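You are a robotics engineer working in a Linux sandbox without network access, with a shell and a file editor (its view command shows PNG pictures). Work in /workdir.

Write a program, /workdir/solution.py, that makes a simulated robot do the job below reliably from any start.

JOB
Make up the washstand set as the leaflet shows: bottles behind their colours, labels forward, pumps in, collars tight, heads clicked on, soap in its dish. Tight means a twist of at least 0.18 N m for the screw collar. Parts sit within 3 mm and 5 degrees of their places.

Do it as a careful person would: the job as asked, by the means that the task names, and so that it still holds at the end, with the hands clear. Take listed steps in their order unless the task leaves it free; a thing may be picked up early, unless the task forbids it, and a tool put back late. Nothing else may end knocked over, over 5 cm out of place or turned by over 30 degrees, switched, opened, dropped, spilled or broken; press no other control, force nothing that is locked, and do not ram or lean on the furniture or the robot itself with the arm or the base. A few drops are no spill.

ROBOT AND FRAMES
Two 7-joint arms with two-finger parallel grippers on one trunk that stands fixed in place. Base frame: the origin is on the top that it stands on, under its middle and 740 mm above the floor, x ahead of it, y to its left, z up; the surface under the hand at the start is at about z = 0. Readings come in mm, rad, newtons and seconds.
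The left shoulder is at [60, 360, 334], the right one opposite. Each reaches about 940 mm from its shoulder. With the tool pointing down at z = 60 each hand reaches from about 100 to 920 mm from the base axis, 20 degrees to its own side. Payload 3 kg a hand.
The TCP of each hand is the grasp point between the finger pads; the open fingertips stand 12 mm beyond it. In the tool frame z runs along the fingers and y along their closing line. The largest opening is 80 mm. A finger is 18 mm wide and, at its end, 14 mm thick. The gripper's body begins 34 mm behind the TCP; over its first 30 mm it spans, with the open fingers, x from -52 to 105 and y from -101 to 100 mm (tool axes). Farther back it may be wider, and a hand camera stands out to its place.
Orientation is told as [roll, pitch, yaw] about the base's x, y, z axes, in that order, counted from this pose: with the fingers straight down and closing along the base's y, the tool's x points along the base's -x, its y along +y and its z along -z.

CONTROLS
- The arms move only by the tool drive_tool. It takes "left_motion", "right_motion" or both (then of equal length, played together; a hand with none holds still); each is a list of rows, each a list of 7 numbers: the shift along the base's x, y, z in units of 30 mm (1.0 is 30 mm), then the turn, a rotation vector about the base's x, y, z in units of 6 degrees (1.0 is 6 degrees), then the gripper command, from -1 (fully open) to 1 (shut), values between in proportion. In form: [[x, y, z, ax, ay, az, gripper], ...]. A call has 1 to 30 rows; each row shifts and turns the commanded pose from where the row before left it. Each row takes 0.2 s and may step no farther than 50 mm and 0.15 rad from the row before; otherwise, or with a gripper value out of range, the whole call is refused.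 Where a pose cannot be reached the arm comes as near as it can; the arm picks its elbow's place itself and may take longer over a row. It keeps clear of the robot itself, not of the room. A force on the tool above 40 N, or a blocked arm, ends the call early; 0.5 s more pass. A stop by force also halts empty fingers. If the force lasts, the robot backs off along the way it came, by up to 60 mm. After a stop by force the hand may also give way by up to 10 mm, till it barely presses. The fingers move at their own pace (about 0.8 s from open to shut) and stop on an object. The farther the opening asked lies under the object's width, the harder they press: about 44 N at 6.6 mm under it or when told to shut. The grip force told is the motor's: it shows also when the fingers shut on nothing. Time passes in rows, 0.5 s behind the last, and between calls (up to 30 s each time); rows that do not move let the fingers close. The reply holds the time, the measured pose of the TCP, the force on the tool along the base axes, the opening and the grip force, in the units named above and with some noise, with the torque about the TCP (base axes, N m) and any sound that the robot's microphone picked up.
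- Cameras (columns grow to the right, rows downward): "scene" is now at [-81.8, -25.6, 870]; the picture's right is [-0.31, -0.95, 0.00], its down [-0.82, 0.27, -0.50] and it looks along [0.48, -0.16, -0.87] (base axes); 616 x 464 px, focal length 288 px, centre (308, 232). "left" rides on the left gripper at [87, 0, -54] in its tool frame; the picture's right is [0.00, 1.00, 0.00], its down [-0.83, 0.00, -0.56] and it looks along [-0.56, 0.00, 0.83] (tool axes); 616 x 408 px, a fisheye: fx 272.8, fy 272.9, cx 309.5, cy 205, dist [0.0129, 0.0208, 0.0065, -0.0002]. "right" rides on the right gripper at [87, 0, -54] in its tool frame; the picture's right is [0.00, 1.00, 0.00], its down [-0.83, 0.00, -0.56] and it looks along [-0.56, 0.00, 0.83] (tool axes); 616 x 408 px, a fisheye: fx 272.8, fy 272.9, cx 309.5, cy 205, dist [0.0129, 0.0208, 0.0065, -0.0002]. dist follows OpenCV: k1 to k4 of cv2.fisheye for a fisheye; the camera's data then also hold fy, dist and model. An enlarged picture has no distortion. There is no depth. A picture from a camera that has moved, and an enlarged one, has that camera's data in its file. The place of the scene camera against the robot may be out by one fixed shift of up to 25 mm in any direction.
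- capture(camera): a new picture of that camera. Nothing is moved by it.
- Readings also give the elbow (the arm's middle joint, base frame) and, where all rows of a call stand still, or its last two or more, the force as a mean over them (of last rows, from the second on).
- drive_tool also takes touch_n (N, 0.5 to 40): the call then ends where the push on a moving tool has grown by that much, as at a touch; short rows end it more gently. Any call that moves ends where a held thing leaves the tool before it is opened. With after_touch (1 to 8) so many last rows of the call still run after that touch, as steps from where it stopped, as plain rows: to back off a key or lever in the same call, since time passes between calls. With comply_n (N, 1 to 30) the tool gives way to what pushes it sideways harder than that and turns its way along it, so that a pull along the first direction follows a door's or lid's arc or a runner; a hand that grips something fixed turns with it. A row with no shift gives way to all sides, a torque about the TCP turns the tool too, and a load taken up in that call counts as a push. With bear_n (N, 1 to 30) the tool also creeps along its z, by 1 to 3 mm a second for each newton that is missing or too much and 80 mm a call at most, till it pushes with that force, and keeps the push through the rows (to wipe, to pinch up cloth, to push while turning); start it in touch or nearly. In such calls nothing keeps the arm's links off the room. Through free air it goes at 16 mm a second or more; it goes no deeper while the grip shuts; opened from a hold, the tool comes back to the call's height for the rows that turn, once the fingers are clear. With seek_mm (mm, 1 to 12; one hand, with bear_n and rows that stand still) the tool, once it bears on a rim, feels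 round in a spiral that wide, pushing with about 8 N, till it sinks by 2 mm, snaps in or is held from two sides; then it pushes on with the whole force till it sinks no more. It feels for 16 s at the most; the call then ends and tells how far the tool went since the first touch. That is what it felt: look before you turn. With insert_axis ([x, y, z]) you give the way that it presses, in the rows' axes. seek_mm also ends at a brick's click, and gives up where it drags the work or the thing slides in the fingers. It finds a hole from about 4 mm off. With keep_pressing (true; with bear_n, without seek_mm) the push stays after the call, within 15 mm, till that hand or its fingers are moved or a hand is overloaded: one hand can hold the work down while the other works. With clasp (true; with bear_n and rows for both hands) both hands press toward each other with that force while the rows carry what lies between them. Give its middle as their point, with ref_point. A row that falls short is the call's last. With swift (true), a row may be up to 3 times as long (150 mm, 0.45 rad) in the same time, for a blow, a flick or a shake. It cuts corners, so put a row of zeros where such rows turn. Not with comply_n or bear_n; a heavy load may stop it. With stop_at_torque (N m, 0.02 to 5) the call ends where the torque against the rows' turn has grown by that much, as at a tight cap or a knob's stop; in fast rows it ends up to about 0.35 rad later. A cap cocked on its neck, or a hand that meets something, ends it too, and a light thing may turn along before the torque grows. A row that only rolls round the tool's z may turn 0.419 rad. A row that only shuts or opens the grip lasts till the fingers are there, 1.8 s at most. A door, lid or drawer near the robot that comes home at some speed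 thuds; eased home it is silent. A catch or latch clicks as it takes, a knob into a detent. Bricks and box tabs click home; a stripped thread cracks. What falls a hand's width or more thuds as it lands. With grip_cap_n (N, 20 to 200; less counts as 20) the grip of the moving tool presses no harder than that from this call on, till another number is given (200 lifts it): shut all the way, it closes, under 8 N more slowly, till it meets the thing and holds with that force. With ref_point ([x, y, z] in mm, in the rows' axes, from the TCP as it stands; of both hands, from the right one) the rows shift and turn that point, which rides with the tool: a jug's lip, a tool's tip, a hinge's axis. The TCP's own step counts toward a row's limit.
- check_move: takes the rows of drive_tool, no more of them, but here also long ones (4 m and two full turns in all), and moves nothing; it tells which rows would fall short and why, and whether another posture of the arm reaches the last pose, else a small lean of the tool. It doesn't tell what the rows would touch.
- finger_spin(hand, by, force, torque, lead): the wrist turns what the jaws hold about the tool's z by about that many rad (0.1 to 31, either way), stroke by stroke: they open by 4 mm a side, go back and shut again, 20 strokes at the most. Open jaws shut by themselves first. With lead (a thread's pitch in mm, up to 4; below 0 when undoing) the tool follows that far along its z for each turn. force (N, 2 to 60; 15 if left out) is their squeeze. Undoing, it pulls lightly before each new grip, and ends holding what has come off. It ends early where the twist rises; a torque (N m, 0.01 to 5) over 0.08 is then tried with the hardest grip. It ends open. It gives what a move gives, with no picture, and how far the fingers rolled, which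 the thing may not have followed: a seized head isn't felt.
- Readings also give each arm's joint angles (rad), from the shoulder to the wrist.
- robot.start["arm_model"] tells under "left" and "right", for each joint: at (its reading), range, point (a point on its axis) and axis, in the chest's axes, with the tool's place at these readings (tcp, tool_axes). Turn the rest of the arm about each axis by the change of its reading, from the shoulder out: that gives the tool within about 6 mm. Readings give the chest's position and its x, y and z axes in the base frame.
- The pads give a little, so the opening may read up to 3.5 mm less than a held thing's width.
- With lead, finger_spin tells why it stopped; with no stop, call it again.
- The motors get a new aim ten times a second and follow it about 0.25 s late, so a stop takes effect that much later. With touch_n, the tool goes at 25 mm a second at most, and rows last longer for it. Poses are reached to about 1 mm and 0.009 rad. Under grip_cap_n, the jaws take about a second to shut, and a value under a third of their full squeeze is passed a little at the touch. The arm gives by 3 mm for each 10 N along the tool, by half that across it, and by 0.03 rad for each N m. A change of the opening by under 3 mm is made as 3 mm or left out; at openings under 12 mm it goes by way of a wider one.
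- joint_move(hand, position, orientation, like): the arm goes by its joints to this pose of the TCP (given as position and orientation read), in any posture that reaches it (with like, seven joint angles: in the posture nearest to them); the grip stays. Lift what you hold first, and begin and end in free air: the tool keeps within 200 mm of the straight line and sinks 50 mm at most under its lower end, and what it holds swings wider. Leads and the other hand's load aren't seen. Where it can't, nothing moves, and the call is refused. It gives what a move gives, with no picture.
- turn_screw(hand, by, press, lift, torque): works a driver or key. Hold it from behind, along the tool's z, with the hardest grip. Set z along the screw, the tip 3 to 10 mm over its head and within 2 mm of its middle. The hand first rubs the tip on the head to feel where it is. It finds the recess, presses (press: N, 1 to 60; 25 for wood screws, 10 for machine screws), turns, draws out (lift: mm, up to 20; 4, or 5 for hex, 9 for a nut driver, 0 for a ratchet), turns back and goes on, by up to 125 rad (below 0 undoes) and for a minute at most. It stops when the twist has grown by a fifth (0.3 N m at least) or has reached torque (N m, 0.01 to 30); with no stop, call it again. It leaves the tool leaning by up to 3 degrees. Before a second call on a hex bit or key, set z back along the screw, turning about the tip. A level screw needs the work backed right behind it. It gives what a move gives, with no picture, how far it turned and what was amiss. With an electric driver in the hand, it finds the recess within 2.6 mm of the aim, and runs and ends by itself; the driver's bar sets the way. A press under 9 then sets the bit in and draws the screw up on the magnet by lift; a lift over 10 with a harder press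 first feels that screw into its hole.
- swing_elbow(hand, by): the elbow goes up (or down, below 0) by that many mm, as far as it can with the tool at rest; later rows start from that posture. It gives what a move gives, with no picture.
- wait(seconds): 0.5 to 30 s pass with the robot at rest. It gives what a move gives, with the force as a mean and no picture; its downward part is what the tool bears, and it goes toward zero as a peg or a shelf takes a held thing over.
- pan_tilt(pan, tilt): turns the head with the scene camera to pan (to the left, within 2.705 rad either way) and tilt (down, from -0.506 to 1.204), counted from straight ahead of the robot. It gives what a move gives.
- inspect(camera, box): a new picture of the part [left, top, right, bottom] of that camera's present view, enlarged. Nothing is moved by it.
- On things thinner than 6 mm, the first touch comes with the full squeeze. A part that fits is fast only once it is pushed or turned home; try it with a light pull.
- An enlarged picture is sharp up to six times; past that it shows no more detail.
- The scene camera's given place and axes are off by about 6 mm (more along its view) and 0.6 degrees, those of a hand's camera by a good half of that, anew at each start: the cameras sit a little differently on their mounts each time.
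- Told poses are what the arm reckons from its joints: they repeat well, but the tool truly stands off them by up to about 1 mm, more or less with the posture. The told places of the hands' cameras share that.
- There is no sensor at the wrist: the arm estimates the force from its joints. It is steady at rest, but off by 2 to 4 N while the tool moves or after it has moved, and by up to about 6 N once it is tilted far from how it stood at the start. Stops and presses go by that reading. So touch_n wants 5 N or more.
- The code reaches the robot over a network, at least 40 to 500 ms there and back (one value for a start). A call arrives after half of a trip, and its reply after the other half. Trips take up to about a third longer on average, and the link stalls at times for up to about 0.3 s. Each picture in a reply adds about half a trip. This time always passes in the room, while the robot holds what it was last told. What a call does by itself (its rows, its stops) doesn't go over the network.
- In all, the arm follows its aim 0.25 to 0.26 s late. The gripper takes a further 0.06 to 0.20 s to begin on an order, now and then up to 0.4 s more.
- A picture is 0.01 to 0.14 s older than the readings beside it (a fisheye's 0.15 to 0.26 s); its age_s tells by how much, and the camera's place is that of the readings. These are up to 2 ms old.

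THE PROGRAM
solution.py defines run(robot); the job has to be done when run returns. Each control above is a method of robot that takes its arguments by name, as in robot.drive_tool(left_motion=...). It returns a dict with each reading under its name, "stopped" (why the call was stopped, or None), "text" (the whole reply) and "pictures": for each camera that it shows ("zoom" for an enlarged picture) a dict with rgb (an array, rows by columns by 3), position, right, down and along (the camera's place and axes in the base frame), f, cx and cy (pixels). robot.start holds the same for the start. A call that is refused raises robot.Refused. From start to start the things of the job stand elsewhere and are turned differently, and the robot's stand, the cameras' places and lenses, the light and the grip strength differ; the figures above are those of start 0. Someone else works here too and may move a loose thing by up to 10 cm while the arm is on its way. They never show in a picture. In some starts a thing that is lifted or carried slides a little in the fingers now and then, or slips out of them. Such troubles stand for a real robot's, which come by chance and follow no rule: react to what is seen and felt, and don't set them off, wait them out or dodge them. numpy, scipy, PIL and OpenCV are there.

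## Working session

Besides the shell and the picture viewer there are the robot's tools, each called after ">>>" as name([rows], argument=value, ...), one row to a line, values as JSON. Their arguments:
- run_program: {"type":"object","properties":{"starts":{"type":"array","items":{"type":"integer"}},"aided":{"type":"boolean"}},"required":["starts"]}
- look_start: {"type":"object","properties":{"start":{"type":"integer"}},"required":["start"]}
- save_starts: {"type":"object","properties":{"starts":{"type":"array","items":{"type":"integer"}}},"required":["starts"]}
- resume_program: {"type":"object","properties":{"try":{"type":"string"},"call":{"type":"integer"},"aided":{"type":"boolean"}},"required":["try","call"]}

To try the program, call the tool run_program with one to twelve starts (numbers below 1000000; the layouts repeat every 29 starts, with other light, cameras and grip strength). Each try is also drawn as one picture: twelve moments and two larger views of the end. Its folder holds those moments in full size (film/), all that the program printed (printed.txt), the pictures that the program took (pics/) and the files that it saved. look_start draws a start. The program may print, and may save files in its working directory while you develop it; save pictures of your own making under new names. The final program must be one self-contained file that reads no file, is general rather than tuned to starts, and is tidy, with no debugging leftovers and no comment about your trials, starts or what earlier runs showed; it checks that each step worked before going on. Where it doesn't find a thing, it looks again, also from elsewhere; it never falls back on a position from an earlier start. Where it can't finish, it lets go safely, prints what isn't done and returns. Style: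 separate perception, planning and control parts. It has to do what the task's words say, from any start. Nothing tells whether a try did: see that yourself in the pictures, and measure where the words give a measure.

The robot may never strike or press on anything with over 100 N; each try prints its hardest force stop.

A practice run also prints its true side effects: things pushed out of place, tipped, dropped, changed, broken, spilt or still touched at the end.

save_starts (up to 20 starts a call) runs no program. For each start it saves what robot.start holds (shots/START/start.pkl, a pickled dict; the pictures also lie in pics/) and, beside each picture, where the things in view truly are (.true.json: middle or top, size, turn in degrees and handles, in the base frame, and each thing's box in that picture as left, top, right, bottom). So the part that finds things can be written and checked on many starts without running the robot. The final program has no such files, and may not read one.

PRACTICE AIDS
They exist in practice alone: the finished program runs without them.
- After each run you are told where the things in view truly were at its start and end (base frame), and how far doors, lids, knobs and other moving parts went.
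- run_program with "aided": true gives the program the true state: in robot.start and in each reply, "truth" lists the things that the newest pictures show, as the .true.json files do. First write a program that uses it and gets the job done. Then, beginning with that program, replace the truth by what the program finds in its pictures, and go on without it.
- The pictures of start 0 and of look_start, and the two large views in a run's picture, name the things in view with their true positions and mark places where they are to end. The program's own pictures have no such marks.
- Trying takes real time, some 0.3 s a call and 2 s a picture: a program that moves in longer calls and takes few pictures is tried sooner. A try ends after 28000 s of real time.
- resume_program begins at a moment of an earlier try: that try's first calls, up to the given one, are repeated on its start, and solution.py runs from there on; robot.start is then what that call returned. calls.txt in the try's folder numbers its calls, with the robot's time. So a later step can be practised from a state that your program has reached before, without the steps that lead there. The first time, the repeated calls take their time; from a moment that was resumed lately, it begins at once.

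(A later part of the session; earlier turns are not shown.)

View /workdir/tmp/a.png

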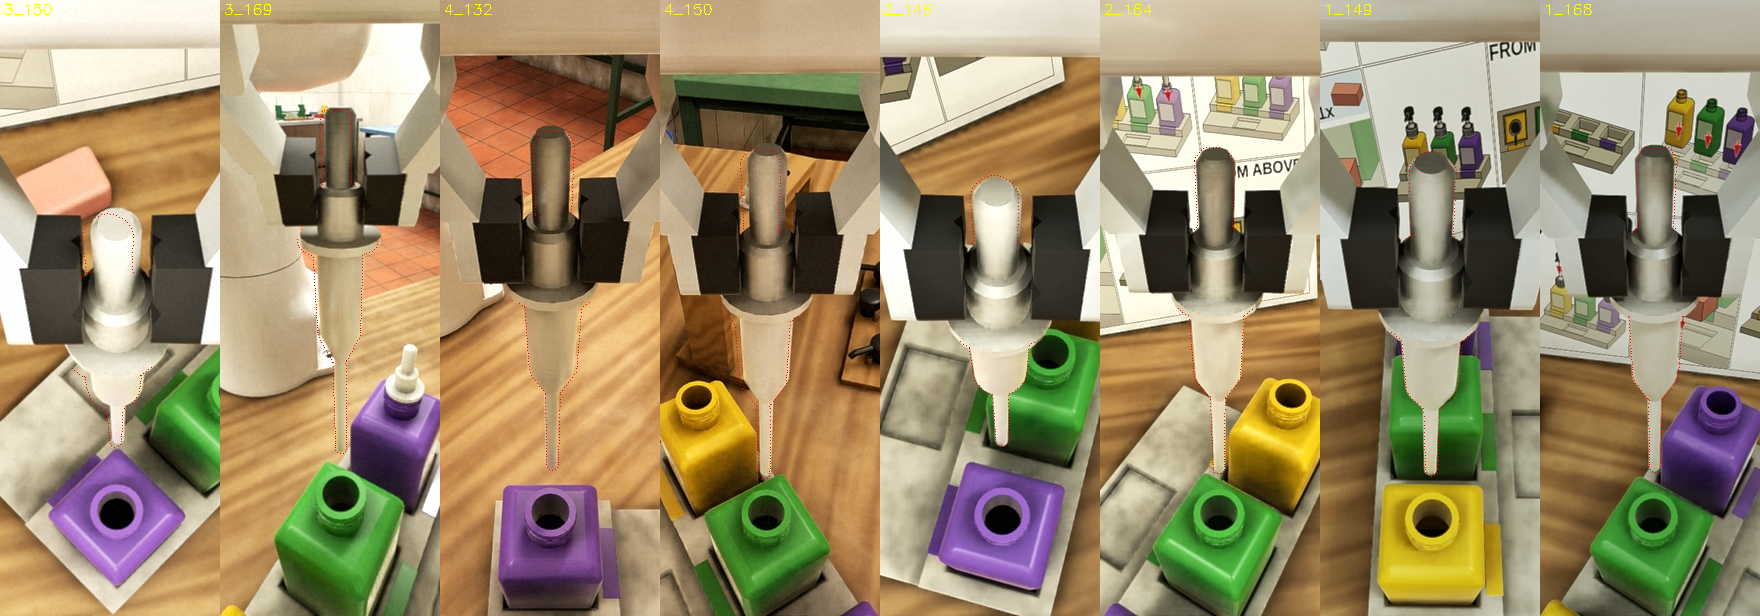

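```bash
cd /workdir && wc -l src/* dev/*.py && cat src/p1_shapes.py
```

```text
   178 src/p1_shapes.py
   132 src/p1b_models.py
   257 src/p2_see.py
   194 src/p3_find.py
   358 src/p4_plan.py
   137 src/p5_control.py
   358 src/p6_job.py
    66 dev/ba.py
    41 dev/ba2.py
    62 dev/base.py
     9 dev/build.py
    30 dev/colstat.py
    53 dev/kin0.py
    19 dev/look_hand.py
    19 dev/m_bottle.py
    19 dev/m_mast.py
    36 dev/m_rest.py
    51 dev/measure.py
    10 dev/ml.py
    44 dev/probe.py
    34 dev/rec.py
    32 dev/scan.py
     8 dev/show.py
    16 dev/t_cal.py
    13 dev/t_find.py
    14 dev/t_label.py
    21 dev/t_lay.py
     8 dev/t_maps.py
    10 dev/t_pink.py
    21 dev/t_plan.py
    11 dev/t_route.py
    15 dev/t_soap.py
    44 dev/truth.py
    46 dev/x2.py
    38 dev/x3.py
    40 dev/x4.py
    40 dev/x5.py
    41 dev/x6.py
    63 dev/xlib.py
    16 dev/y1.py
  2604 total
"""Makes up the washstand set with the right arm and its hand camera.

The file has five parts: geometry and shapes, perception, planning, control and the job.
Lengths are in mm and angles in rad; a pose is a 4 x 4 matrix in the base frame.
"""
import itertools
from dataclasses import dataclass, field

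import cv2
import numpy as np
from scipy.spatial.transform import Rotation

# ======================================================================================
# Geometry and shapes
# ======================================================================================

DEG = np.pi / 180
UP = np.array([0.0, 0.0, 1.0])
TOOL_DOWN = np.diag([-1.0, 1.0, -1.0])
CORNERS = np.array(list(itertools.product((0, 1), repeat=3)))


class Trouble(Exception):
    """A step did not go as planned."""


def turn(axis, angle):
    """Rotation matrices about a coordinate axis (0, 1 or 2), one for each angle."""
    angle = np.asarray(angle, float)
    i, j = (axis + 1) % 3, (axis + 2) % 3
    matrix = np.zeros(angle.shape + (3, 3))
    matrix[..., axis, axis] = 1
    matrix[..., i, i] = matrix[..., j, j] = np.cos(angle)
    matrix[..., j, i] = np.sin(angle)
    matrix[..., i, j] = -np.sin(angle)
    return matrix


def make_pose(position=(0, 0, 0), rotation=np.eye(3)):
    position, rotation = np.asarray(position, float), np.asarray(rotation, float)
    pose = np.zeros(np.broadcast_shapes(position.shape[:-1], rotation.shape[:-2]) + (4, 4))
    pose[..., :3, :3], pose[..., :3, 3], pose[..., 3, 3] = rotation, position, 1
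    return pose


def flat_pose(x, y, z=0.0, yaw=0.0):
    return make_pose((x, y, z), turn(2, yaw))


def tool_rotation(heading, lean):
    """The tool pointing down, camera opposite the heading, wrist leaning toward the heading."""
    return turn(2, heading) @ turn(1, lean) @ TOOL_DOWN


def inverse(pose):
    return np.linalg.inv(pose)


def place(pose, points):
    return np.asarray(points, float) @ pose[:3, :3].T + pose[:3, 3]


def shifted(pose, offset):
    return make_pose(offset) @ pose


def raised(pose, height):
    return shifted(pose, height * UP)


def spun(pose, centre, angle):
    """The pose turned about the vertical line through a point."""
    return make_pose(centre, turn(2, angle)) @ shifted(pose, -np.asarray(centre))


def wrap(angle, period=2 * np.pi):
    return (angle + period / 2) % period - period / 2


def unit(vectors):
    return vectors / np.maximum(np.linalg.norm(vectors, axis=-1, keepdims=True), 1e-12)


def yaw_of(pose):
    return np.arctan2(pose[..., 1, 0], pose[..., 0, 0])


def tilt_of(pose):
    return np.arccos(np.clip(pose[..., 2, 2], -1, 1))


def rotation_vector(rotation):
    return Rotation.from_matrix(rotation).as_rotvec()


def from_rotation_vector(vector):
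    return Rotation.from_rotvec(vector).as_matrix()


def angle_between(a, b):
    return np.linalg.norm(rotation_vector(a[:3, :3].T @ b[:3, :3]))


def box(x, y, z):
    """A box as its lowest and highest corner; a single number means that far to both sides."""
    return np.array([span if np.ndim(span) else (-span, span) for span in (x, y, z)], float).T


def box_corners(extent):
    return extent[CORNERS, np.arange(3)]


def box_skin(extent, step):
    """Points on the top and the sides of a box."""
    counts = np.ceil((extent[1] - extent[0]) / step).astype(int) + 1
    grid = np.stack(np.meshgrid(*map(np.linspace, extent[0], extent[1], counts)), -1).reshape(-1, 3)
    on_top_or_side = (grid == extent[1]).any(1) | (grid[:, :2] == extent[0, :2]).any(1)
    return grid[on_top_or_side]


def sheet(corner, across, along, step):
    """Points on the parallelogram that two edges span from a corner."""
    a, b = (np.linspace(0, 1, 2 + int(np.linalg.norm(edge) / size)) for edge, size in zip((across, along), step))
    return (corner + a[:, None, None] * across + b[:, None] * along).reshape(-1, len(corner))


def ring(radius, z, count=36):
    angles = np.linspace(0, 2 * np.pi, count, endpoint=False)
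    return np.stack([radius * np.cos(angles), radius * np.sin(angles), np.full(count, z)], 1)


def lathe(*profile):
    """Corners of a round convex body, from (radius, z) pairs."""
    return np.vstack([ring(radius, z) for radius, z in profile])


def rounded_box(half_x, half_y, bottom, top, radius):
    slopes = np.linspace(-np.pi / 2, np.pi / 2, 9)
    ball = np.vstack([ring(np.cos(s), np.sin(s), 16) for s in slopes]).round(6)
    core = box(half_x - radius, half_y - radius, (bottom + radius, top - radius))
    return np.vstack([corner + radius * ball[(ball * (2 * side - 1) >= 0).all(1)]
                      for corner, side in zip(box_corners(core), CORNERS)])


def tube(start, end, radius):
    start, end = np.array(start, float), np.array(end, float)
    across = np.linalg.svd((end - start)[None])[2][1:]
    rim = ring(radius, 0, 12)[:, :2] @ across
    return np.vstack([start + rim, end + rim])


def loop(points):
    """The edges of a closed polygon, as pairs of points."""
    points = np.asarray(points, float)
    return np.stack([points, np.roll(points, -1, 0)], 1)


def rectangle(x, y, half_x, half_y, z):
    return loop([(x - half_x, y - half_y, z), (x + half_x, y - half_y, z),
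                 (x + half_x, y + half_y, z), (x - half_x, y + half_y, z)])


@dataclass
class Shape:
    """A thing's form in its own frame."""
    pieces: list                 # convex point sets whose union gives the outline
    boxes: list                  # a coarse hull, for hiding and for collisions
    creases: np.ndarray = field(default_factory=lambda: np.zeros((0, 2, 3)))
    skin: np.ndarray = None      # points for collisions; those on the boxes if left out

    def __post_init__(self):
        corners = np.vstack([box_corners(extent) for extent in self.boxes])
        self.bounds = np.array([corners.min(0), corners.max(0)])
        self.middle = self.bounds.mean(0)
        self.bulk = max(self.boxes, key=lambda extent: np.prod(extent[1] - extent[0])).mean(0)
        self.radius = np.linalg.norm(self.bounds[1] - self.middle)
        if self.skin is None:
            self.skin = np.vstack([box_skin(extent, np.clip(self.radius / 14, 6, 24)) for extent in self.boxes])
```

```bash
cd /workdir && cat src/p1b_models.py src/p2_see.py
```

```text
def rounded_square(half, radius, z):
    quarter = np.linspace(0, np.pi / 2, 7)
    arc = np.stack([half - radius * (1 - np.cos(quarter)), half - radius * (1 - np.sin(quarter)), np.full(7, z)], 1)
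    return np.vstack([arc @ turn(2, k * np.pi / 2).T for k in range(4)])


def finger_boxes(opening, margin=0.0):
    half, grow = opening / 2, np.array([[-margin], [margin]])
    return [np.sort(extent * (1, side, 1), 0) + grow for side in (-1, 1) for extent in (
        box(9.5, (half, half + 15), (-6, 12)),
        box(10, (half + 4, half + 21), (-18, -6)),
        box(10.5, (half + 10, half + 27), (-34, -18)))]


# The hand without its fingers, in the tool frame: body, block, camera on its stalk, cable and knob.
HAND_BOXES = [box(21, 102, (-60, -34)), box(24, 104, (-112, -60)), box((-52, 0), 19, (-82, -43)),
              box((0, 80), 6, (-98, -64)), box((76, 100), 14, (-82, -46)), box((76, 109), 14, (-72, -57)),
              box(8, (0, 104), (-126, -112)), box(26, (-91, 0), (-158, -112))]
WRIST_DRUMS = [box(33, 1, (-108, -85)), box(45, 1, (-300, -108))]      # round about the tool's axis


def hand_screens(opening):
    """What of the hand hides things from its own camera."""
    return finger_boxes(opening, 1.3) + [box((-30, 22), 105, (-110, -33))]


# The caddy's front is its -y side; so are a bottle's label and a head's spout.
BOTTLE_COLOURS = ('yellow', 'green', 'purple')
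POCKET_X, POCKET_Y, POCKET_FLOOR = (-80.0, 0.0, 80.0), 35.4, 12.0
MARK_Y, BLOCK_TOP, LEDGE_TOP = -2.0, 36.0, 18.2
DISH = flat_pose(0, -45, 10)
STAND_HOLES, STAND_TOP = (-60.0, 0.0, 60.0), 124.0
BOARD_TOP = 8.0
NECK_TOP = 113.0             # this and the next heights count from the bottle's foot
STEM_TOP = NECK_TOP + 34.0
COLLAR_LOOSE, COLLAR_TIGHT = 107.5, 100.0
HEAD_HOME = 134.5
THREAD_PITCH = 2.9

CADDY = Shape(
    pieces=[], boxes=[box(122, (-6.3, 73), (0, BLOCK_TOP)), box(122, (-73, -6.3), (0, LEDGE_TOP))],
    creases=np.vstack([rectangle(0, 33.35, 122, 39.65, BLOCK_TOP)[1:], rectangle(0, -49, 122, 24, LEDGE_TOP)[[0, 1, 3]],
                       rectangle(0, DISH[1, 3], 34.65, 23.7, LEDGE_TOP),
                       *[rectangle(x, POCKET_Y, 28.2, 28.2, BLOCK_TOP) for x in POCKET_X]]))
BOTTLE = Shape(
    pieces=[np.vstack([rounded_square(*level) for level in (
        (22, 1, 0), (24.8, 2.5, 1.5), (26, 3.6, 5), (26, 3.6, 83.5), (24.9, 3.6, 88), (21, 3.6, 93))]),
        lathe((11.9, 93), (11.9, NECK_TOP))],
    boxes=[box(26, 26, (0, 91)), box(12, 12, (91, NECK_TOP))], creases=loop(ring(8.9, NECK_TOP)))
INSERT = Shape(
    pieces=[lathe((12.15, 0), (12.15, 2.6)), lathe((7, 2.6), (7, 14.5), (6, 15.5)), lathe((4, 15.5), (4, 32.6), (3.1, 33.9)),
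            lathe((7.8, 0), (7.8, -34.5), (2.65, -48)), lathe((2.65, -48), (2.65, -105))],
    boxes=[box(12, 12, (0, 2.6)), box(7, 7, (-45, 15.5)), box(4, 4, (-105, 34))])
COLLAR = Shape(pieces=[lathe((15.85, 0), (15.95, 18.4))], boxes=[box(15, 15, (0, 18.4))], creases=loop(ring(7.8, 18.4)))
HEAD = Shape(
    pieces=[lathe((7.8, 0), (7.8, 11.8)), lathe((12.2, 11.8), (12.7, 12.3), (12.7, 22), (12.2, 22.7), (6, 23.7)),
            tube((0, 0, 17.8), (0, -30.7, 17.8), 3.25), tube((0, -29.7, 18.3), (0, -34.4, 13.6), 2.95)],
    boxes=[box(7.8, 7.8, (0, 12)), box(12, 12, (12, 24)), box(3.3, (-36, 0), (12, 21))])
SOAP = Shape(pieces=[rounded_box(31.05, 20.1, 0, 23.8, 5.2)], boxes=[box(31, 20, (0, 24))])
STAND = Shape([], [box(100, 40, (0, 10)), box(100, 18, (0, STAND_TOP))])
LEAFLET = Shape(
    pieces=[], boxes=[box(208, 95 * (1 - level / 8), (33 * level - 33, 33 * level - 1)) for level in range(1, 8)],
    creases=loop([(-210, -96.5, 0), (210, -96.5, 0), (210, 0, 265), (-210, 0, 265)]),
    skin=np.vstack([sheet((-210, -97, 0), (420, 0, 0), (0, 96, 265), (16, 7)),
                    sheet((-210, 97, 0), (420, 0, 0), (0, -96, 265), (40, 20))]))
WALL = Shape([], [box(380, (70, 72), (0, 700))])      # a bound for the wall behind the leaflet, in its frame
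MAST = Shape([], [box(42, 42, (0, 80)), box((-110, 74), 29, (75, 104))]
             + [box((-24 - z / 8, 26 - z / 9), 16 + z / 60, (z, z + 100)) for z in range(100, 900, 100)])
ARM_FOOT = Shape([], [box((-155, 0), 97, (0, 40)), box((-140, 0), 75, (0, 140)), box(72, 72, (0, 400))])
ARM_FOOT.skin = np.vstack([box_skin(extent, 18) for extent in ARM_FOOT.boxes[:2]]
                          + [ring(73 if z < 150 else 64, z, 28) for z in range(0, 400, 15)])


def resting(*turns_and_heights):
    return [make_pose(height * UP, rotation) for rotation, height in turns_and_heights]


@dataclass(eq=False)
class Kind:
    """How parts of one sort look, lie and may be gripped."""
    name: str
    shape: Shape
    grip_height: float       # of the pads' middle on the part
    tip_floor: float         # the fingertips stay above this height on the part
    grips: list              # the hand's heading on the part (degrees), width, y of the pads' middle, cost
    leans: tuple             # of the hand on the upright part, in degrees
    symmetry: int            # the part fits its place after a turn by this many degrees; 0: after any
    look_alike: int          # its outline is the same after a turn by this many degrees; 0: after any
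    rests: list              # how it lies on a flat top: upright first, if it can stand
    squeeze: float           # N
    sure: float              # a fit with a score above this is beyond doubt


ALL_ROUND = range(0, 360, 15)
LEANS = (-30, -20, -10, 0, 10, 20, 27, 34, 41, 48, 54)
BOTTLES = Kind('bottle', BOTTLE, 82, 72, [(heading, 52, 0, 0) for heading in (0, 90, 180, 270)], LEANS, 360, 90,
               resting((np.eye(3), 0), (turn(1, 90 * DEG), 26)), 26, 0.7)
INSERTS = Kind('pump', INSERT, 13.5, 4.2, [(heading, 14, 0, 0) for heading in ALL_ROUND], LEANS[:-1], 0, 0,
               resting((turn(1, 84.8 * DEG), 12.1)), 24, 0.55)
COLLARS = Kind('collar', COLLAR, 15, 3.5, [(heading, 32, 0, 0) for heading in ALL_ROUND], LEANS, 0, 0,
               resting((np.eye(3), 0), (turn(1, 90 * DEG), 16)), 22, 0.7)
HEADS = Kind('head', HEAD, 17, 3.5,
             [(side + off, 25.4, 0, (off / 25) ** 2) for side in (90, 270) for off in range(-36, 37, 12)]
             + [(side, 49, -11.7, 8) for side in (0, 180)], LEANS, 360, 360, resting((np.eye(3), 0)), 28, 0.7)
SOAPS = Kind('soap', SOAP, 20, 11,
             [(side, 62, y, abs(y) / 4) for side in (90, 270) for y in (-8, -4, 0, 4, 8)]
             + [(side, 40, 0, 0) for side in (0, 180)], (-25, -15, -6, -3) + LEANS, 180, 180, resting((np.eye(3), 0)),
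             20, 0.6)


@dataclass(eq=False)
class Thing:
    name: str
    shape: Shape
    pose: np.ndarray
    colour: str = None
    kind: Kind = None
    seated: bool = False

    @property
    def corners(self):
        return place(self.pose, box_corners(self.shape.bounds))

    @property
    def middle(self):
        return place(self.pose, self.shape.middle)

    @property
    def screen(self):
        return self.pose, self.shape.boxes


# ======================================================================================
# Perception
# ======================================================================================

CAMERA_IN_TOOL = make_pose((86.4, 0, -53.9), [[0, -0.8267, -0.5626], [1, 0, 0], [0, -0.5626, 0.8267]])
COARSE = (14, 10, 7, 5, 3.5)     # how far an outline looks for its edges, step by step
FINE = (2.5, 1.6, 1.0, 0.7, 0.7)


def ramp(values, low, high):
    return np.clip((values - low) / (high - low), 0, 1)


# How like a colour a pixel is, from its red/green, blue/green and brightness against the wood's.
COLOURS = {
    'yellow': lambda r, b, v: ramp(-b - r, 0.4, 0.8) * ramp(r, -0.6, -0.4) * ramp(v, -1.3, -0.9),
    'green': lambda r, b, v: ramp(-r - 0.5 * b, 0.35, 0.65) * ramp(r, -0.35, -0.55) * ramp(b, 0.5, 0.3),
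    'purple': lambda r, b, v: ramp(b, 0.55, 0.85) * ramp(r, -0.3, -0.15),
    'pink': lambda r, b, v: (ramp(r + 0.55 * b, 0.0, 0.1) * ramp(r, 0.45, 0.3) * ramp(b, 0.06, 0.18)
                             * ramp(b, 0.75, 0.6) * ramp(v, -0.8, -0.5)),
    'black': lambda r, b, v: ramp(v - 0.9 * np.clip(b, -0.3, 0.45), -0.8, -1.3) * ramp(b, 0.9, 0.7)
                             * ramp(r, -0.7, -0.5),
    'pale': lambda r, b, v: (ramp(b - r, 0.25, 0.5) * ramp(b, 0.8, 0.65) * ramp(r, -0.55, -0.42)
                             * ramp(r, -0.04, -0.12) * ramp(v, -1.0, -0.6)),
    'wood': lambda r, b, v: (ramp(b - r, 0.5, 0.3) * ramp(b, -0.65, -0.45) * ramp(abs(r + 0.4 * b), 0.22, 0.12)
                             * ramp(v, -1.5, -1.1)),
}


def tints(rgb):
    logs = np.log(cv2.GaussianBlur(rgb.astype(np.float32), (0, 0), 0.7) + 6)
    return np.dstack([logs[..., 0] - logs[..., 1], logs[..., 2] - logs[..., 1], logs.max(2)])


def read(image, pixels):
    """The image's values at pixel places given as rows of (column, row) pairs."""
    return cv2.remap(image, pixels.astype(np.float32), None, cv2.INTER_LINEAR, borderMode=cv2.BORDER_REPLICATE)


def to_pixels(lens, local):
    """Projects points that are given in the camera's axes."""
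    x, y, z = np.moveaxis(local, -1, 0)
    if lens.get('model') == 'fisheye':
        across = np.hypot(x, y) + 1e-9
        angle = np.minimum(np.arctan2(across, z), 1.5)
        gain = angle * np.polyval(np.r_[lens['dist'][::-1], 1], angle ** 2) / across
    else:
        gain = 1 / np.maximum(z, 1.0)
    return np.stack([lens['cx'] - 0.5 + lens['f'] * gain * x,
                     lens['cy'] - 0.5 + lens.get('fy', lens['f']) * gain * y], -1)


def crosses(start, ways, boxes):
    """Which of the lines from a start, each as long as its way, meet any of the boxes."""
    low, high = ((boxes[:, side, None] - start) / ways for side in (0, 1))
    enter, leave = np.minimum(low, high).max(2), np.maximum(low, high).min(2)
    return ((enter < leave) & (enter < 1) & (leave > 0)).any(0)


def blocked(eye, points, blockers):
    """Which of the points lie behind or inside any of the (pose, boxes) pairs, seen from the eye."""
    hidden = np.zeros(len(points), bool)
    for pose, boxes in blockers:
        back, boxes = inverse(pose), np.array(boxes)
        start = place(back, eye)
        ways = place(back, points) - start
        ways[abs(ways) < 1e-9] = 1e-9
        near = crosses(start, ways, np.array([[boxes[:, 0].min(0), boxes[:, 1].max(0)]]))
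        hidden[near] |= crosses(start, ways[near], boxes)
    return hidden


@dataclass
class Calibration:
    """What is learnt about the hand camera at the start."""
    mount: np.ndarray = field(default_factory=lambda: np.eye(4))   # its true pose against the told one
    wood: np.ndarray = None                                        # the table's tints


class Picture:
    """A picture of the hand camera, with the hand as it stood."""

    def __init__(self, data, calibration, hand):
        self.rgb, self.calibration, self.hand = data['rgb'], calibration, hand
        self.lens = {key: value for key, value in data.items() if key != 'rgb'}
        left, _, right = np.linalg.svd(np.stack([data['right'], data['down'], data['along']], 1))
        self.told = make_pose(data['position'], left @ right)
        self.maps = {}

    @property
    def camera(self):
        return self.told @ self.calibration.mount

    @property
    def eye(self):
        return self.camera[:3, 3]

    def project(self, points):
        camera = self.camera
        return to_pixels(self.lens, (points - camera[:3, 3]) @ camera[:3, :3])

    def shows(self, points, blockers=()):
        pixels = self.project(points)
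        inside = ((pixels > 4) & (pixels < np.array(self.rgb.shape[1::-1]) - 5)).all(1)
        inside &= unit(points - self.eye) @ self.camera[:3, 2] > 0.5
        inside[inside] = ~blocked(self.eye, points[inside], [self.hand, *blockers])
        return inside

    def map(self, name):
        """The smoothed picture ('rgb'), or how like a colour each pixel is."""
        if name not in self.maps:
            if name == 'rgb':
                self.maps[name] = cv2.GaussianBlur(self.rgb.astype(np.float32), (0, 0), 0.8)
            else:
                against_wood = np.moveaxis(tints(self.rgb) - self.calibration.wood, 2, 0)
                self.maps[name] = COLOURS[name](*against_wood).astype(np.float32)
        return self.maps[name]

    def likeness(self, colour, points):
        return read(self.map(colour), self.project(points)[None])[0]


def spread_along(edges, lengths, step):
    """Evenly spaced points on the edges, and the edge that each lies on."""
    ends = np.cumsum(lengths)
    marks = np.arange(step / 2, ends[-1], step)
    index = np.searchsorted(ends, marks)
    share = ((ends[index] - marks) / lengths[index])[:, None]
    return edges[index, 0] * share + edges[index, 1] * (1 - share), index


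def outline(picture, shape, pose, count=160):
    """Points of the shape's outline and creases: places, outward normals in the picture, which are outline."""
    pieces = [place(pose, piece) for piece in shape.pieces]
    mask = np.zeros(picture.rgb.shape[:2], np.uint8)
    edges = []
    for piece in pieces:
        pixels = np.clip(picture.project(piece), -1e4, 1e4).astype(np.float32)
        hull = cv2.convexHull(pixels, clockwise=False, returnPoints=False)[:, 0]
        cv2.fillConvexPoly(mask, np.round(pixels[hull] * 16).astype(np.int32), 1, shift=4)
        edges.append(loop(piece[hull]))
    outer_count = sum(map(len, edges))
    edges = np.vstack(edges + [place(pose, shape.creases)])
    along = np.diff(picture.project(edges), axis=1)[:, 0]
    lengths = np.linalg.norm(along, axis=1) + 1e-9
    points, index = spread_along(edges, lengths, lengths.sum() / count)
    normals, outer = unit(along[index])[:, ::-1] * (1, -1), index < outer_count
    covered = read(mask, (picture.project(points) + 2.5 * normals)[None])[0] > 0
    keep = ~(outer & covered)
    return points[keep], normals[keep], outer[keep]


@dataclass
class Edges:
    """Edges found next to a shape's outline in one picture."""
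    points: np.ndarray       # on the shape
    slopes: np.ndarray       # mm that the outline moves outward for a mm that a point moves
    offsets: np.ndarray      # mm from the outline out to the edge
    strengths: np.ndarray
    contrasts: np.ndarray    # the thing's colour inside the outline less that outside; nan at creases
    pixel: float             # mm for a pixel
    total: int               # outline points, the hidden ones too


def find_edges(picture, shape, colour, pose, reach, blockers):
    points, normals, outer = outline(picture, shape, pose)
    total = len(points)
    shown = picture.shows(points, blockers)
    if shown.sum() < 8:
        return None
    points, normals, outer = points[shown], normals[shown], outer[shown]
    pixels = picture.project(points)
    slopes = np.stack([((picture.project(points + 0.1 * axis) - pixels) * normals).sum(1) / 0.1
                       for axis in np.eye(3)], 1)
    scales = np.linalg.norm(slopes, axis=1)
    steps = np.maximum(reach * scales, 2.5) / 10
    line = pixels[:, None] + normals[:, None] * (steps[:, None] * np.arange(-15, 16))[..., None]

    rgb, own = read(picture.map('rgb'), line), read(picture.map(colour), line)
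    change = np.linalg.norm(rgb[:, 6:27] - rgb[:, 4:25], axis=2) / np.minimum(2 * steps, 2.5)[:, None]
    sums = np.cumsum(own, 1)
    fall = (sums[:, 4:25] - sums[:, 0:21] - sums[:, 9:30] + sums[:, 5:26]) / 4
    belief = np.where(outer[:, None], 0.08 + np.maximum(fall, 0), 0.5)
    softened = change / (change + 0.25 * rgb[:, 5:26].mean(2) + 8)
    best = (softened * belief * np.exp(-0.5 * (np.arange(-10, 11) / 8) ** 2))[:, 1:-1].argmax(1) + 1
    rows = np.arange(len(points))
    for _ in range(3):
        best = np.clip(best + change[rows[:, None], best[:, None] + (-1, 0, 1)].argmax(1) - 1, 1, 19)
    before, peak, after = (change[rows, best + side] for side in (-1, 0, 1))
    between = np.clip(0.5 * (after - before) / np.maximum(2 * peak - before - after, 1e-6), -1, 1)
    strengths = ramp(softened[rows, best], 0.04, 0.2) * ramp(belief[rows, best], -0.1, 0.4)

    gap = np.maximum(1.2 * scales, 2)[:, None] * normals
    inner, beyond = read(picture.map(colour), np.stack([pixels - gap, pixels + gap]))
    return Edges(points, slopes / scales[:, None], (best + between - 10) * steps / scales, strengths,
                 np.where(outer, inner - beyond, np.nan), 1 / np.median(scales), total)


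@dataclass
class Fit:
    pose: np.ndarray
    seen: float = 0.0        # share of the outline that is in view
    contrast: float = 0.0    # how much the thing's colour ends at the outline
    sharp: float = 0.0       # share of the outline in view with an edge right on it

    @property
    def score(self):
        return (self.contrast + self.sharp) / 2 * min(1.0, self.seen / 0.25)


def fit_pose(pictures, shape, colour, pose, slack, blockers=(), reaches=COARSE + FINE,
             axes=np.eye(3), mount_slack=None):
    """Moves the shape from a first pose till its outline lies on the pictures' edges.

    slack tells how far the pose may be out, along and about the given axes. With mount_slack
    the camera's mount is corrected in the same go.
    """
    first, calibration = pose, pictures[0].calibration
    firmness = 1 / np.r_[slack, np.full(6, 1e-6) if mount_slack is None else mount_slack] ** 2
    found = []
    for reach in reaches:
        centre = place(pose, shape.middle)
        own = [] if shape.pieces else [(pose, [extent + [[0.4], [-0.4]] for extent in shape.boxes])]
        found = [(picture, find_edges(picture, shape, colour, pose, reach, [*blockers, *own]))
                 for picture in pictures]
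        found = [(picture, edges) for picture, edges in found if edges]
        if not found:
            return Fit(pose)
        rates = np.vstack([np.hstack([
            edges.slopes @ axes, np.cross(edges.points - centre, edges.slopes) @ axes,
            -edges.slopes @ picture.camera[:3, :3],
            -np.cross(edges.points - picture.eye, edges.slopes) @ picture.camera[:3, :3]])
            for picture, edges in found])
        offsets = np.concatenate([edges.offsets for _, edges in found])
        noise = np.concatenate([np.full(len(edges.points), max(0.15, 0.6 * edges.pixel, reach / 5))
                                for _, edges in found])
        trust = np.concatenate([edges.strengths * 30 / edges.total for _, edges in found]) / noise ** 2
        drift = np.r_[(centre - place(first, shape.middle)) @ axes,
                      rotation_vector(pose[:3, :3] @ first[:3, :3].T) @ axes,
                      calibration.mount[:3, 3], rotation_vector(calibration.mount[:3, :3])]
        drift[6:] *= mount_slack is not None
        step = np.zeros(12)
        for width in (4, 2, 1.5, 1.5):
            weights = trust / (1 + ((offsets - rates @ step) / (width * noise)) ** 2) ** 2
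            step = np.linalg.solve((rates.T * weights) @ rates + np.diag(firmness),
                                   rates.T @ (weights * offsets) - firmness * drift)
        move = make_pose(centre + axes @ step[:3], from_rotation_vector(axes @ step[3:6]))
        pose = move @ shifted(pose, -centre)
        if mount_slack is not None:
            calibration.mount = calibration.mount @ make_pose(step[6:9], from_rotation_vector(step[9:]))
    sharp = np.concatenate([(abs(e.offsets) < max(0.45, 1.2 * e.pixel)) & (e.strengths > 0.15) for _, e in found])
    contrasts = np.concatenate([edges.contrasts for _, edges in found])
    contrasts = contrasts[~np.isnan(contrasts)] if shape.pieces else sharp
    seen = max(len(edges.points) / edges.total for _, edges in found)
    return Fit(pose, seen, contrasts.mean() if len(contrasts) else 0.0, sharp.mean())
```

```bash
cd /workdir && cat src/p3_find.py src/p5_control.py
```

```text
CELL = 4.0
TABLE = np.stack(np.meshgrid(np.arange(-120, 880, CELL), np.arange(-840, 300, CELL), indexing='ij'), -1)
ON_TABLE = (30, 30, 0.01, 1e-4, 1e-4, 0.3)       # the slack of a thing that stands on the table


def table_points(height):
    return np.dstack([TABLE, np.full(TABLE.shape[:2], height)]).reshape(-1, 3)


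def patch(x, y):
    """Points all over a rectangle, given by its spans."""
    (left, near), (right, far) = box(x, y, 0)[:, :2]
    return sheet((left, near), np.array((right - left, 0)), np.array((0, far - near)), (2, 2))


def wood_tints(pictures):
    """The usual tints of the table, from the stretch before the arm where most of it is bare."""
    points = table_points(0)[::7]
    points = points[(abs(points[:, 0] - 330) < 230) & (abs(points[:, 1] + 280) < 330)]
    return np.median(np.vstack([read(tints(picture.rgb), picture.project(points[picture.shows(points)])[None])[0]
                                for picture in pictures if picture.shows(points).any()]), 0)


def plan_views(pictures, colours, height, blockers=()):
    """Maps of the table: how like each colour a place at this height looks in the pictures that show it."""
    points = table_points(height)
    sums, weights = np.zeros((len(colours),) + TABLE.shape[:2]), 1e-9
    for picture in pictures:
        sights = points - picture.eye
        weight = picture.shows(points, blockers) * (sights[:, 2] / (sights ** 2).sum(1)) ** 2 * 1e5
        weight, pixels = weight.reshape(TABLE.shape[:2]), picture.project(points).reshape(TABLE.shape)
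        sums += [weight * read(picture.map(colour), pixels) for colour in colours]
        weights += weight
    return (sums / weights).astype(np.float32)


def match_pattern(terms, angles):
    """The flat pose at which a pattern suits best, and how well. Its terms are (map, points, weight)."""
    half = int(max(np.linalg.norm(points, axis=1).max() for _, points, _ in terms) / CELL) + 1
    best = (-np.inf, None)
    for angle in angles:
        score = 0
        for chart, points, weight in terms:
            cells = np.round(points @ turn(2, angle)[:2, :2].T / CELL).astype(int) + half
            kernel = np.zeros((2 * half + 1,) * 2, np.float32)
            np.add.at(kernel, tuple(cells.T), weight / len(points))
            score = score + cv2.filter2D(chart, -1, kernel, borderType=cv2.BORDER_CONSTANT)
        if score.max() > best[0]:
            best = (score.max(), flat_pose(*TABLE.reshape(-1, 2)[score.argmax()], 0, angle))
    return best


def find_leaflet(pictures, blockers):
    """The leaflet, by its pale foot edge with wood before it and on both sides."""
    pale, wood = plan_views(pictures, ('pale', 'wood'), 0, blockers)
    sides = np.vstack([patch((-250, -216), (-20, 12)), patch((216, 250), (-20, 12))])
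    score, pose = match_pattern([(pale - wood, patch(208, (2, 22)), 1), (wood - pale, patch(208, (-22, -2)), 1),
                                 (wood - pale, sides, 0.6)], np.arange(-180, 30, 3) * DEG)
    pose = pose @ flat_pose(0, 96.5)
    return score / 2.6, fit_pose(pictures, LEAFLET, 'pale', pose, ON_TABLE, blockers, COARSE).pose


def find_caddy(pictures, blockers):
    """The caddy, as a pale slab on the wood with a row of coloured marks across its middle."""
    pale, *marks = plan_views(pictures, ('pale',) + BOTTLE_COLOURS, 30, blockers)
    around = np.vstack([patch(140, (80, 92)), patch(140, (-92, -80)), patch((128, 140), 80), patch((-140, -128), 80)])
    row = np.vstack([patch((x - 20, x + 20), 4) for x in POCKET_X])
    score, pose = match_pattern([(pale, patch(120, 70), 1), (pale, around, -1), (sum(marks), row, 1)],
                                np.arange(0, 180, 4) * DEG)
    fits = [fit_pose(pictures, CADDY, 'pale', pose @ flat_pose(0, 0, 0, way), ON_TABLE, blockers, COARSE + FINE[:2])
            for way in (0, np.pi)]
    return score / 2, max(fits, key=lambda fit: fit.sharp).pose


def find_stand(pictures, blockers):
    """The pumps' stand, by the row of pale pump tops on its wooden beam."""
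    pale, wood = plan_views(pictures, ('pale', 'wood'), STAND_TOP + 4, blockers)
    tops = np.vstack([patch((x - 8, x + 8), 8) for x in STAND_HOLES])
    between = np.vstack([patch((x - 8, x + 8), 14) for x in (-86, -30, 30, 86)])
    score, pose = match_pattern([(pale, tops, 1), (wood - pale, between, 0.5)], np.arange(0, 180, 4) * DEG)
    return score / 1.5, pose


def find_spots(pictures, colour, height, radius, things):
    """Places where something of this colour and size may lie outside the known things, the likeliest first."""
    def blurred(chart, reach):
        return cv2.GaussianBlur(chart, (0, 0), reach / CELL)
    own, wood = plan_views(pictures, (colour, 'wood'), height, [thing.screen for thing in things])
    peaks = (blurred(own, 0.55 * radius) - blurred(own, 2 * radius)) * ramp(blurred(wood, 3 * radius), 0.1, 0.6)
    highest = cv2.dilate(peaks, np.ones((2 * int(radius / CELL) + 1,) * 2))
    cells = np.flatnonzero((peaks == highest) & (peaks > 0.07))
    cells = cells[np.argsort(-peaks.flat[cells])]
    return list(zip(peaks.flat[cells], table_points(height)[cells]))


def mark_colours(pictures, caddy):
    """The colour of the mark before each pocket."""
    def likeness(colour, x):
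        mark = place(caddy.pose, sheet((x - 18, MARK_Y - 2, BLOCK_TOP), np.array((36, 0, 0)), np.array((0, 4, 0)), (4, 4)))
        return sum(picture.likeness(colour, mark).mean() for picture in pictures if picture.shows(mark).all())
    return max(itertools.permutations(BOTTLE_COLOURS), key=lambda order: sum(map(likeness, order, POCKET_X)))


def label_signs(pictures, bottle, blockers):
    """For each side of a bottle, from its front on round, how much it looks labelled (nan: not seen)."""
    label = sheet((-15, -26, 42), np.array((30, 0, 0)), np.array((0, 0, 18)), (4, 4))
    plain = sheet((-15, -26, 80), np.array((30, 0, 0)), np.array((0, 0, 4)), (4, 4))
    signs = np.full(4, np.nan)
    for side in range(4):
        pose, readings = bottle.pose @ flat_pose(0, 0, 0, side * np.pi / 2), []
        for picture in pictures:
            points = place(pose, label)
            facing = unit(picture.eye - points.mean(0)) @ -pose[:3, 1]
            shown = picture.shows(points, blockers)
            if facing > 0.2 and shown.mean() > 0.5:
                own = picture.likeness(bottle.colour, points[shown]).mean()
                readings.append((picture.likeness(bottle.colour, place(pose, plain)).mean() - own, facing))
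        if readings:
            values, weights = zip(*readings)
            signs[side] = np.average(values, weights=weights)
    return signs


def label_side(signs):
    """The side that bears the label, or None while that is open."""
    labelled, plain = np.flatnonzero(signs > 0.55), np.flatnonzero(signs < 0.25)
    if len(labelled) == 1:
        return labelled[0]
    return 6 - plain.sum() if len(plain) == 3 else None


def resting_slack(kind, pose):
    """How far a part that rests on something may be from where it is thought to be."""
    if tilt_of(pose) > 20 * DEG:
        return 20, 20, 3, 0.1, 0.1, 0.4
    return 20, 20, 3 if kind is HEADS else 0.3, 0.003, 0.003, 0.3 if kind.look_alike else 1e-4


def identify(pictures, kinds, colour, spot, blockers, standing):
    """The kind and the fit that best explain what is seen at a spot."""
    tries = []
    for kind in kinds:
        for rest in kind.rests:
            upright = tilt_of(rest) < DEG
            if standing and not upright:
                continue
            for angle in np.arange(0, (kind.look_alike or 1) if upright else 360, 30) * DEG:
                pose = flat_pose(0, 0, 4 * (kind is HEADS and upright), angle) @ rest
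                pose = shifted(pose, (spot - place(pose, kind.shape.bulk)) * (1, 1, 0))
                fit = fit_pose(pictures, kind.shape, colour, pose, resting_slack(kind, pose), blockers, COARSE[:4])
                tries.append((kind, fit))
    tries.sort(key=lambda pair: -pair[1].contrast)
    return max(((kind, fit_pose(pictures, kind.shape, colour, fit.pose, resting_slack(kind, fit.pose), blockers,
                                COARSE[3:] + FINE)) for kind, fit in tries[:5]), key=lambda pair: pair[1].score)


def fit_held(picture, part, grasp, blockers):
    """Fits a part in the fingers, which may have slid or swivelled between the pads since the grasp."""
    tool = picture.hand[0]
    across = tool[:3, 1]
    level = unit(np.cross(across, UP))
    axes = np.stack([level, across, np.cross(level, across)], 1)
    slack = (1.2, 0.6, 3, 1.5 * DEG, 6 * DEG, (8 if part.kind is HEADS else 1.5) * DEG)
    fits = []
    for slide, swivel in itertools.product((0, 7, 14), (0, -12, 12, -25, 25)):
        slip = make_pose((0, 0, PAD_DEPTH), turn(1, swivel * DEG)) @ make_pose((0, 0, -PAD_DEPTH))
        pose = raised(tool @ slip @ inverse(grasp), -slide)
        fits.append(fit_pose([picture], part.shape, part.colour, pose, slack, blockers, COARSE[2:] + FINE, axes))
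        if fits[0].score > part.kind.sure:
            break
    return max(fits, key=lambda fit: fit.score + 0.08 * (fit is fits[0]))


class Scene:
    """What is known to be on the table."""

    def __init__(self):
        self.things = [Thing('mast', MAST, np.eye(4)), Thing('arm foot', ARM_FOOT, flat_pose(*SHOULDER[:2]))]

    def add(self, *arguments):
        self.things.append(Thing(*arguments))
        return self.things[-1]

    def others(self, *left_out):
        return [thing for thing in self.things if thing not in left_out]

    def screens(self, *left_out):
        return [thing.screen for thing in self.others(*left_out)]

    def loose(self, kind, colour=None):
        return [thing for thing in self.things
                if thing.kind is kind and not thing.seated and colour in (None, thing.colour)]


# ======================================================================================
# Control
# ======================================================================================

LEFT_SHOULDER = SHOULDER * (1, -1, 1)


def told_pose(reading, hand):
    rotation = Rotation.from_euler('xyz', reading[hand + '_orientation']).as_matrix() @ TOOL_DOWN
    return make_pose(reading[hand + '_position'], rotation)


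def rows_between(start, goal, step, opening):
    """drive_tool's rows for a straight move in steps of at most so many mm."""
    shift = goal[:3, 3] - start[:3, 3]
    twist = rotation_vector(goal[:3, :3] @ start[:3, :3].T)
    count = int(max(1, np.ceil(np.linalg.norm(shift) / step), np.ceil(np.linalg.norm(twist) / 0.13)))
    grip = np.clip(1 - opening / 40, -1, 1)
    return [[float(value) for value in (*shift / count / 30, *twist / count / (6 * DEG), grip)]] * count


def park_left_arm(robot):
    """Lifts the left hand straight up, then draws it in high above the work."""
    start = told_pose(robot.start, 'left')
    lifted, parked = start.copy(), start.copy()
    lifted[2, 3] = max(start[2, 3], 420)
    parked[:3, 3] = LEFT_SHOULDER + 350 * unit((start[:3, 3] - LEFT_SHOULDER) * (1, 1, 0)) + 366 * UP
    robot.drive_tool(left_motion=rows_between(start, lifted, 35, 80) + rows_between(lifted, parked, 35, 80))


class Arm:
    """Moves the right arm, takes pictures with its camera and keeps the newest readings."""

    def __init__(self, robot, calibration):
        self.robot, self.calibration = robot, calibration
        self.reading = dict(robot.start)
        self.lens = {key: value for key, value in robot.start['pictures']['right'].items() if key != 'rgb'}
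        self.aim = self.tool         # the commanded pose
        self.opening = 80.0          # the commanded opening

    @property
    def tool(self):
        return told_pose(self.reading, 'right')

    @property
    def joints(self):
        return np.array(self.reading['right_joint angles'])

    @property
    def width(self):
        return self.reading['right_grip_width']

    def call(self, control, **arguments):
        try:
            reply = getattr(self.robot, control)(**arguments)
        except self.robot.Refused as refusal:
            raise Trouble(f'{control} was refused: {refusal}') from None
        self.reading.update(reply)
        return reply

    def trace(self, poses, step=35, **options):
        """Moves the tool through the poses in straight lines. Tells whether it got through with no stop."""
        legs = list(zip([self.aim, *poses], [*poses, poses[-1]]))
        rows = [row for start, goal in legs for row in rows_between(start, goal, step, self.opening)]
        for first in range(0, len(rows), 30):
            reply = self.call('drive_tool', right_motion=rows[first:first + 30], **options)
            if reply['stopped']:
                self.aim = self.tool
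                if 'force on the tool changed' not in reply['stopped'] and 'torque' not in reply['stopped']:
                    raise Trouble(f'the move was stopped: {reply["stopped"]}')
                return False
        self.aim = poses[-1]
        return True

    def glide(self, goal, step=35):
        """Moves the tool in a straight line through free air."""
        self.trace([goal], step)
        if np.linalg.norm(self.tool[:3, 3] - goal[:3, 3]) > 4 or angle_between(self.tool, goal) > 3 * DEG:
            raise Trouble('the arm fell short')

    def feel(self, goal, step=3, force=7):
        """Moves the tool slowly in a straight line. Tells whether it touched something on the way."""
        return not self.trace([goal], step, touch_n=force)

    def settle(self, goal):
        """Glides to a pose and takes out what the arm then stands off it."""
        self.glide(goal)
        miss = goal[:3, 3] - self.tool[:3, 3]
        if np.linalg.norm(miss[:2]) > 0.5:
            self.glide(shifted(goal, miss))

    def grip(self, opening, **options):
        """Sets the fingers. Once they have let go of something, the commanded pose is taken from the readings."""
        held, self.opening = self.opening == 0, opening
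        self.call('drive_tool', right_motion=rows_between(self.aim, self.aim, 1, opening), **options)
        if held and opening:
            self.aim = self.tool

    def swing(self, joints, tool=None):
        """Goes by the joints to a posture, or to the one next to it that has the tool at the given pose."""
        tool = arm_frames(joints[None])[0][0] if tool is None else tool
        orientation = Rotation.from_matrix(tool[:3, :3] @ TOOL_DOWN).as_euler('xyz')
        reply = self.call('joint_move', hand='right', position=tool[:3, 3].tolist(),
                          orientation=orientation.tolist(), like=joints.tolist())
        self.aim = tool
        if reply['stopped'] or np.linalg.norm(self.tool[:3, 3] - tool[:3, 3]) > 5:
            self.aim = self.tool
            raise Trouble(f'the arm was stopped on its way: {reply["stopped"]}')

    def follow(self, route):
        """Swings through the postures of a route, in pieces so short that the tool's path stays known."""
        for start, goal in zip(route, route[1:]):
            ends = arm_frames(np.linspace(start, goal, 3))[0][:, :3, 3]
            bulge = np.linalg.norm(ends[1] - (ends[0] + ends[2]) / 2)
            if abs(goal - start).max() > 0.004:
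                for joints in np.linspace(start, goal, 2 + int(np.sqrt(bulge / 35)))[1:]:
                    self.swing(joints)

    def as_picture(self, data):
        return Picture(data, self.calibration, (self.tool, hand_screens(self.width)))

    def capture(self):
        return self.as_picture(self.call('capture', camera='right')['pictures']['right'])

    def zoom(self, points, margin):
        """An enlarged picture of the points, with so many mm around them."""
        camera = self.tool @ CAMERA_IN_TOOL @ self.calibration.mount
        local = place(inverse(camera), points)
        pixels = to_pixels(self.lens, local)
        middle = (pixels.min(0) + pixels.max(0)) / 2
        half = np.ptp(pixels, axis=0).max() / 2 + margin * self.lens['f'] / np.linalg.norm(local, axis=1).min()
        half = np.clip(half, 40, 200)
        middle = np.clip(middle, half, np.array([616, 408]) - half)
        box_ = [int(value) for value in (*middle - half, *middle + half)]
        return self.as_picture(self.call('inspect', camera='right', box=box_)['pictures']['zoom'])
```

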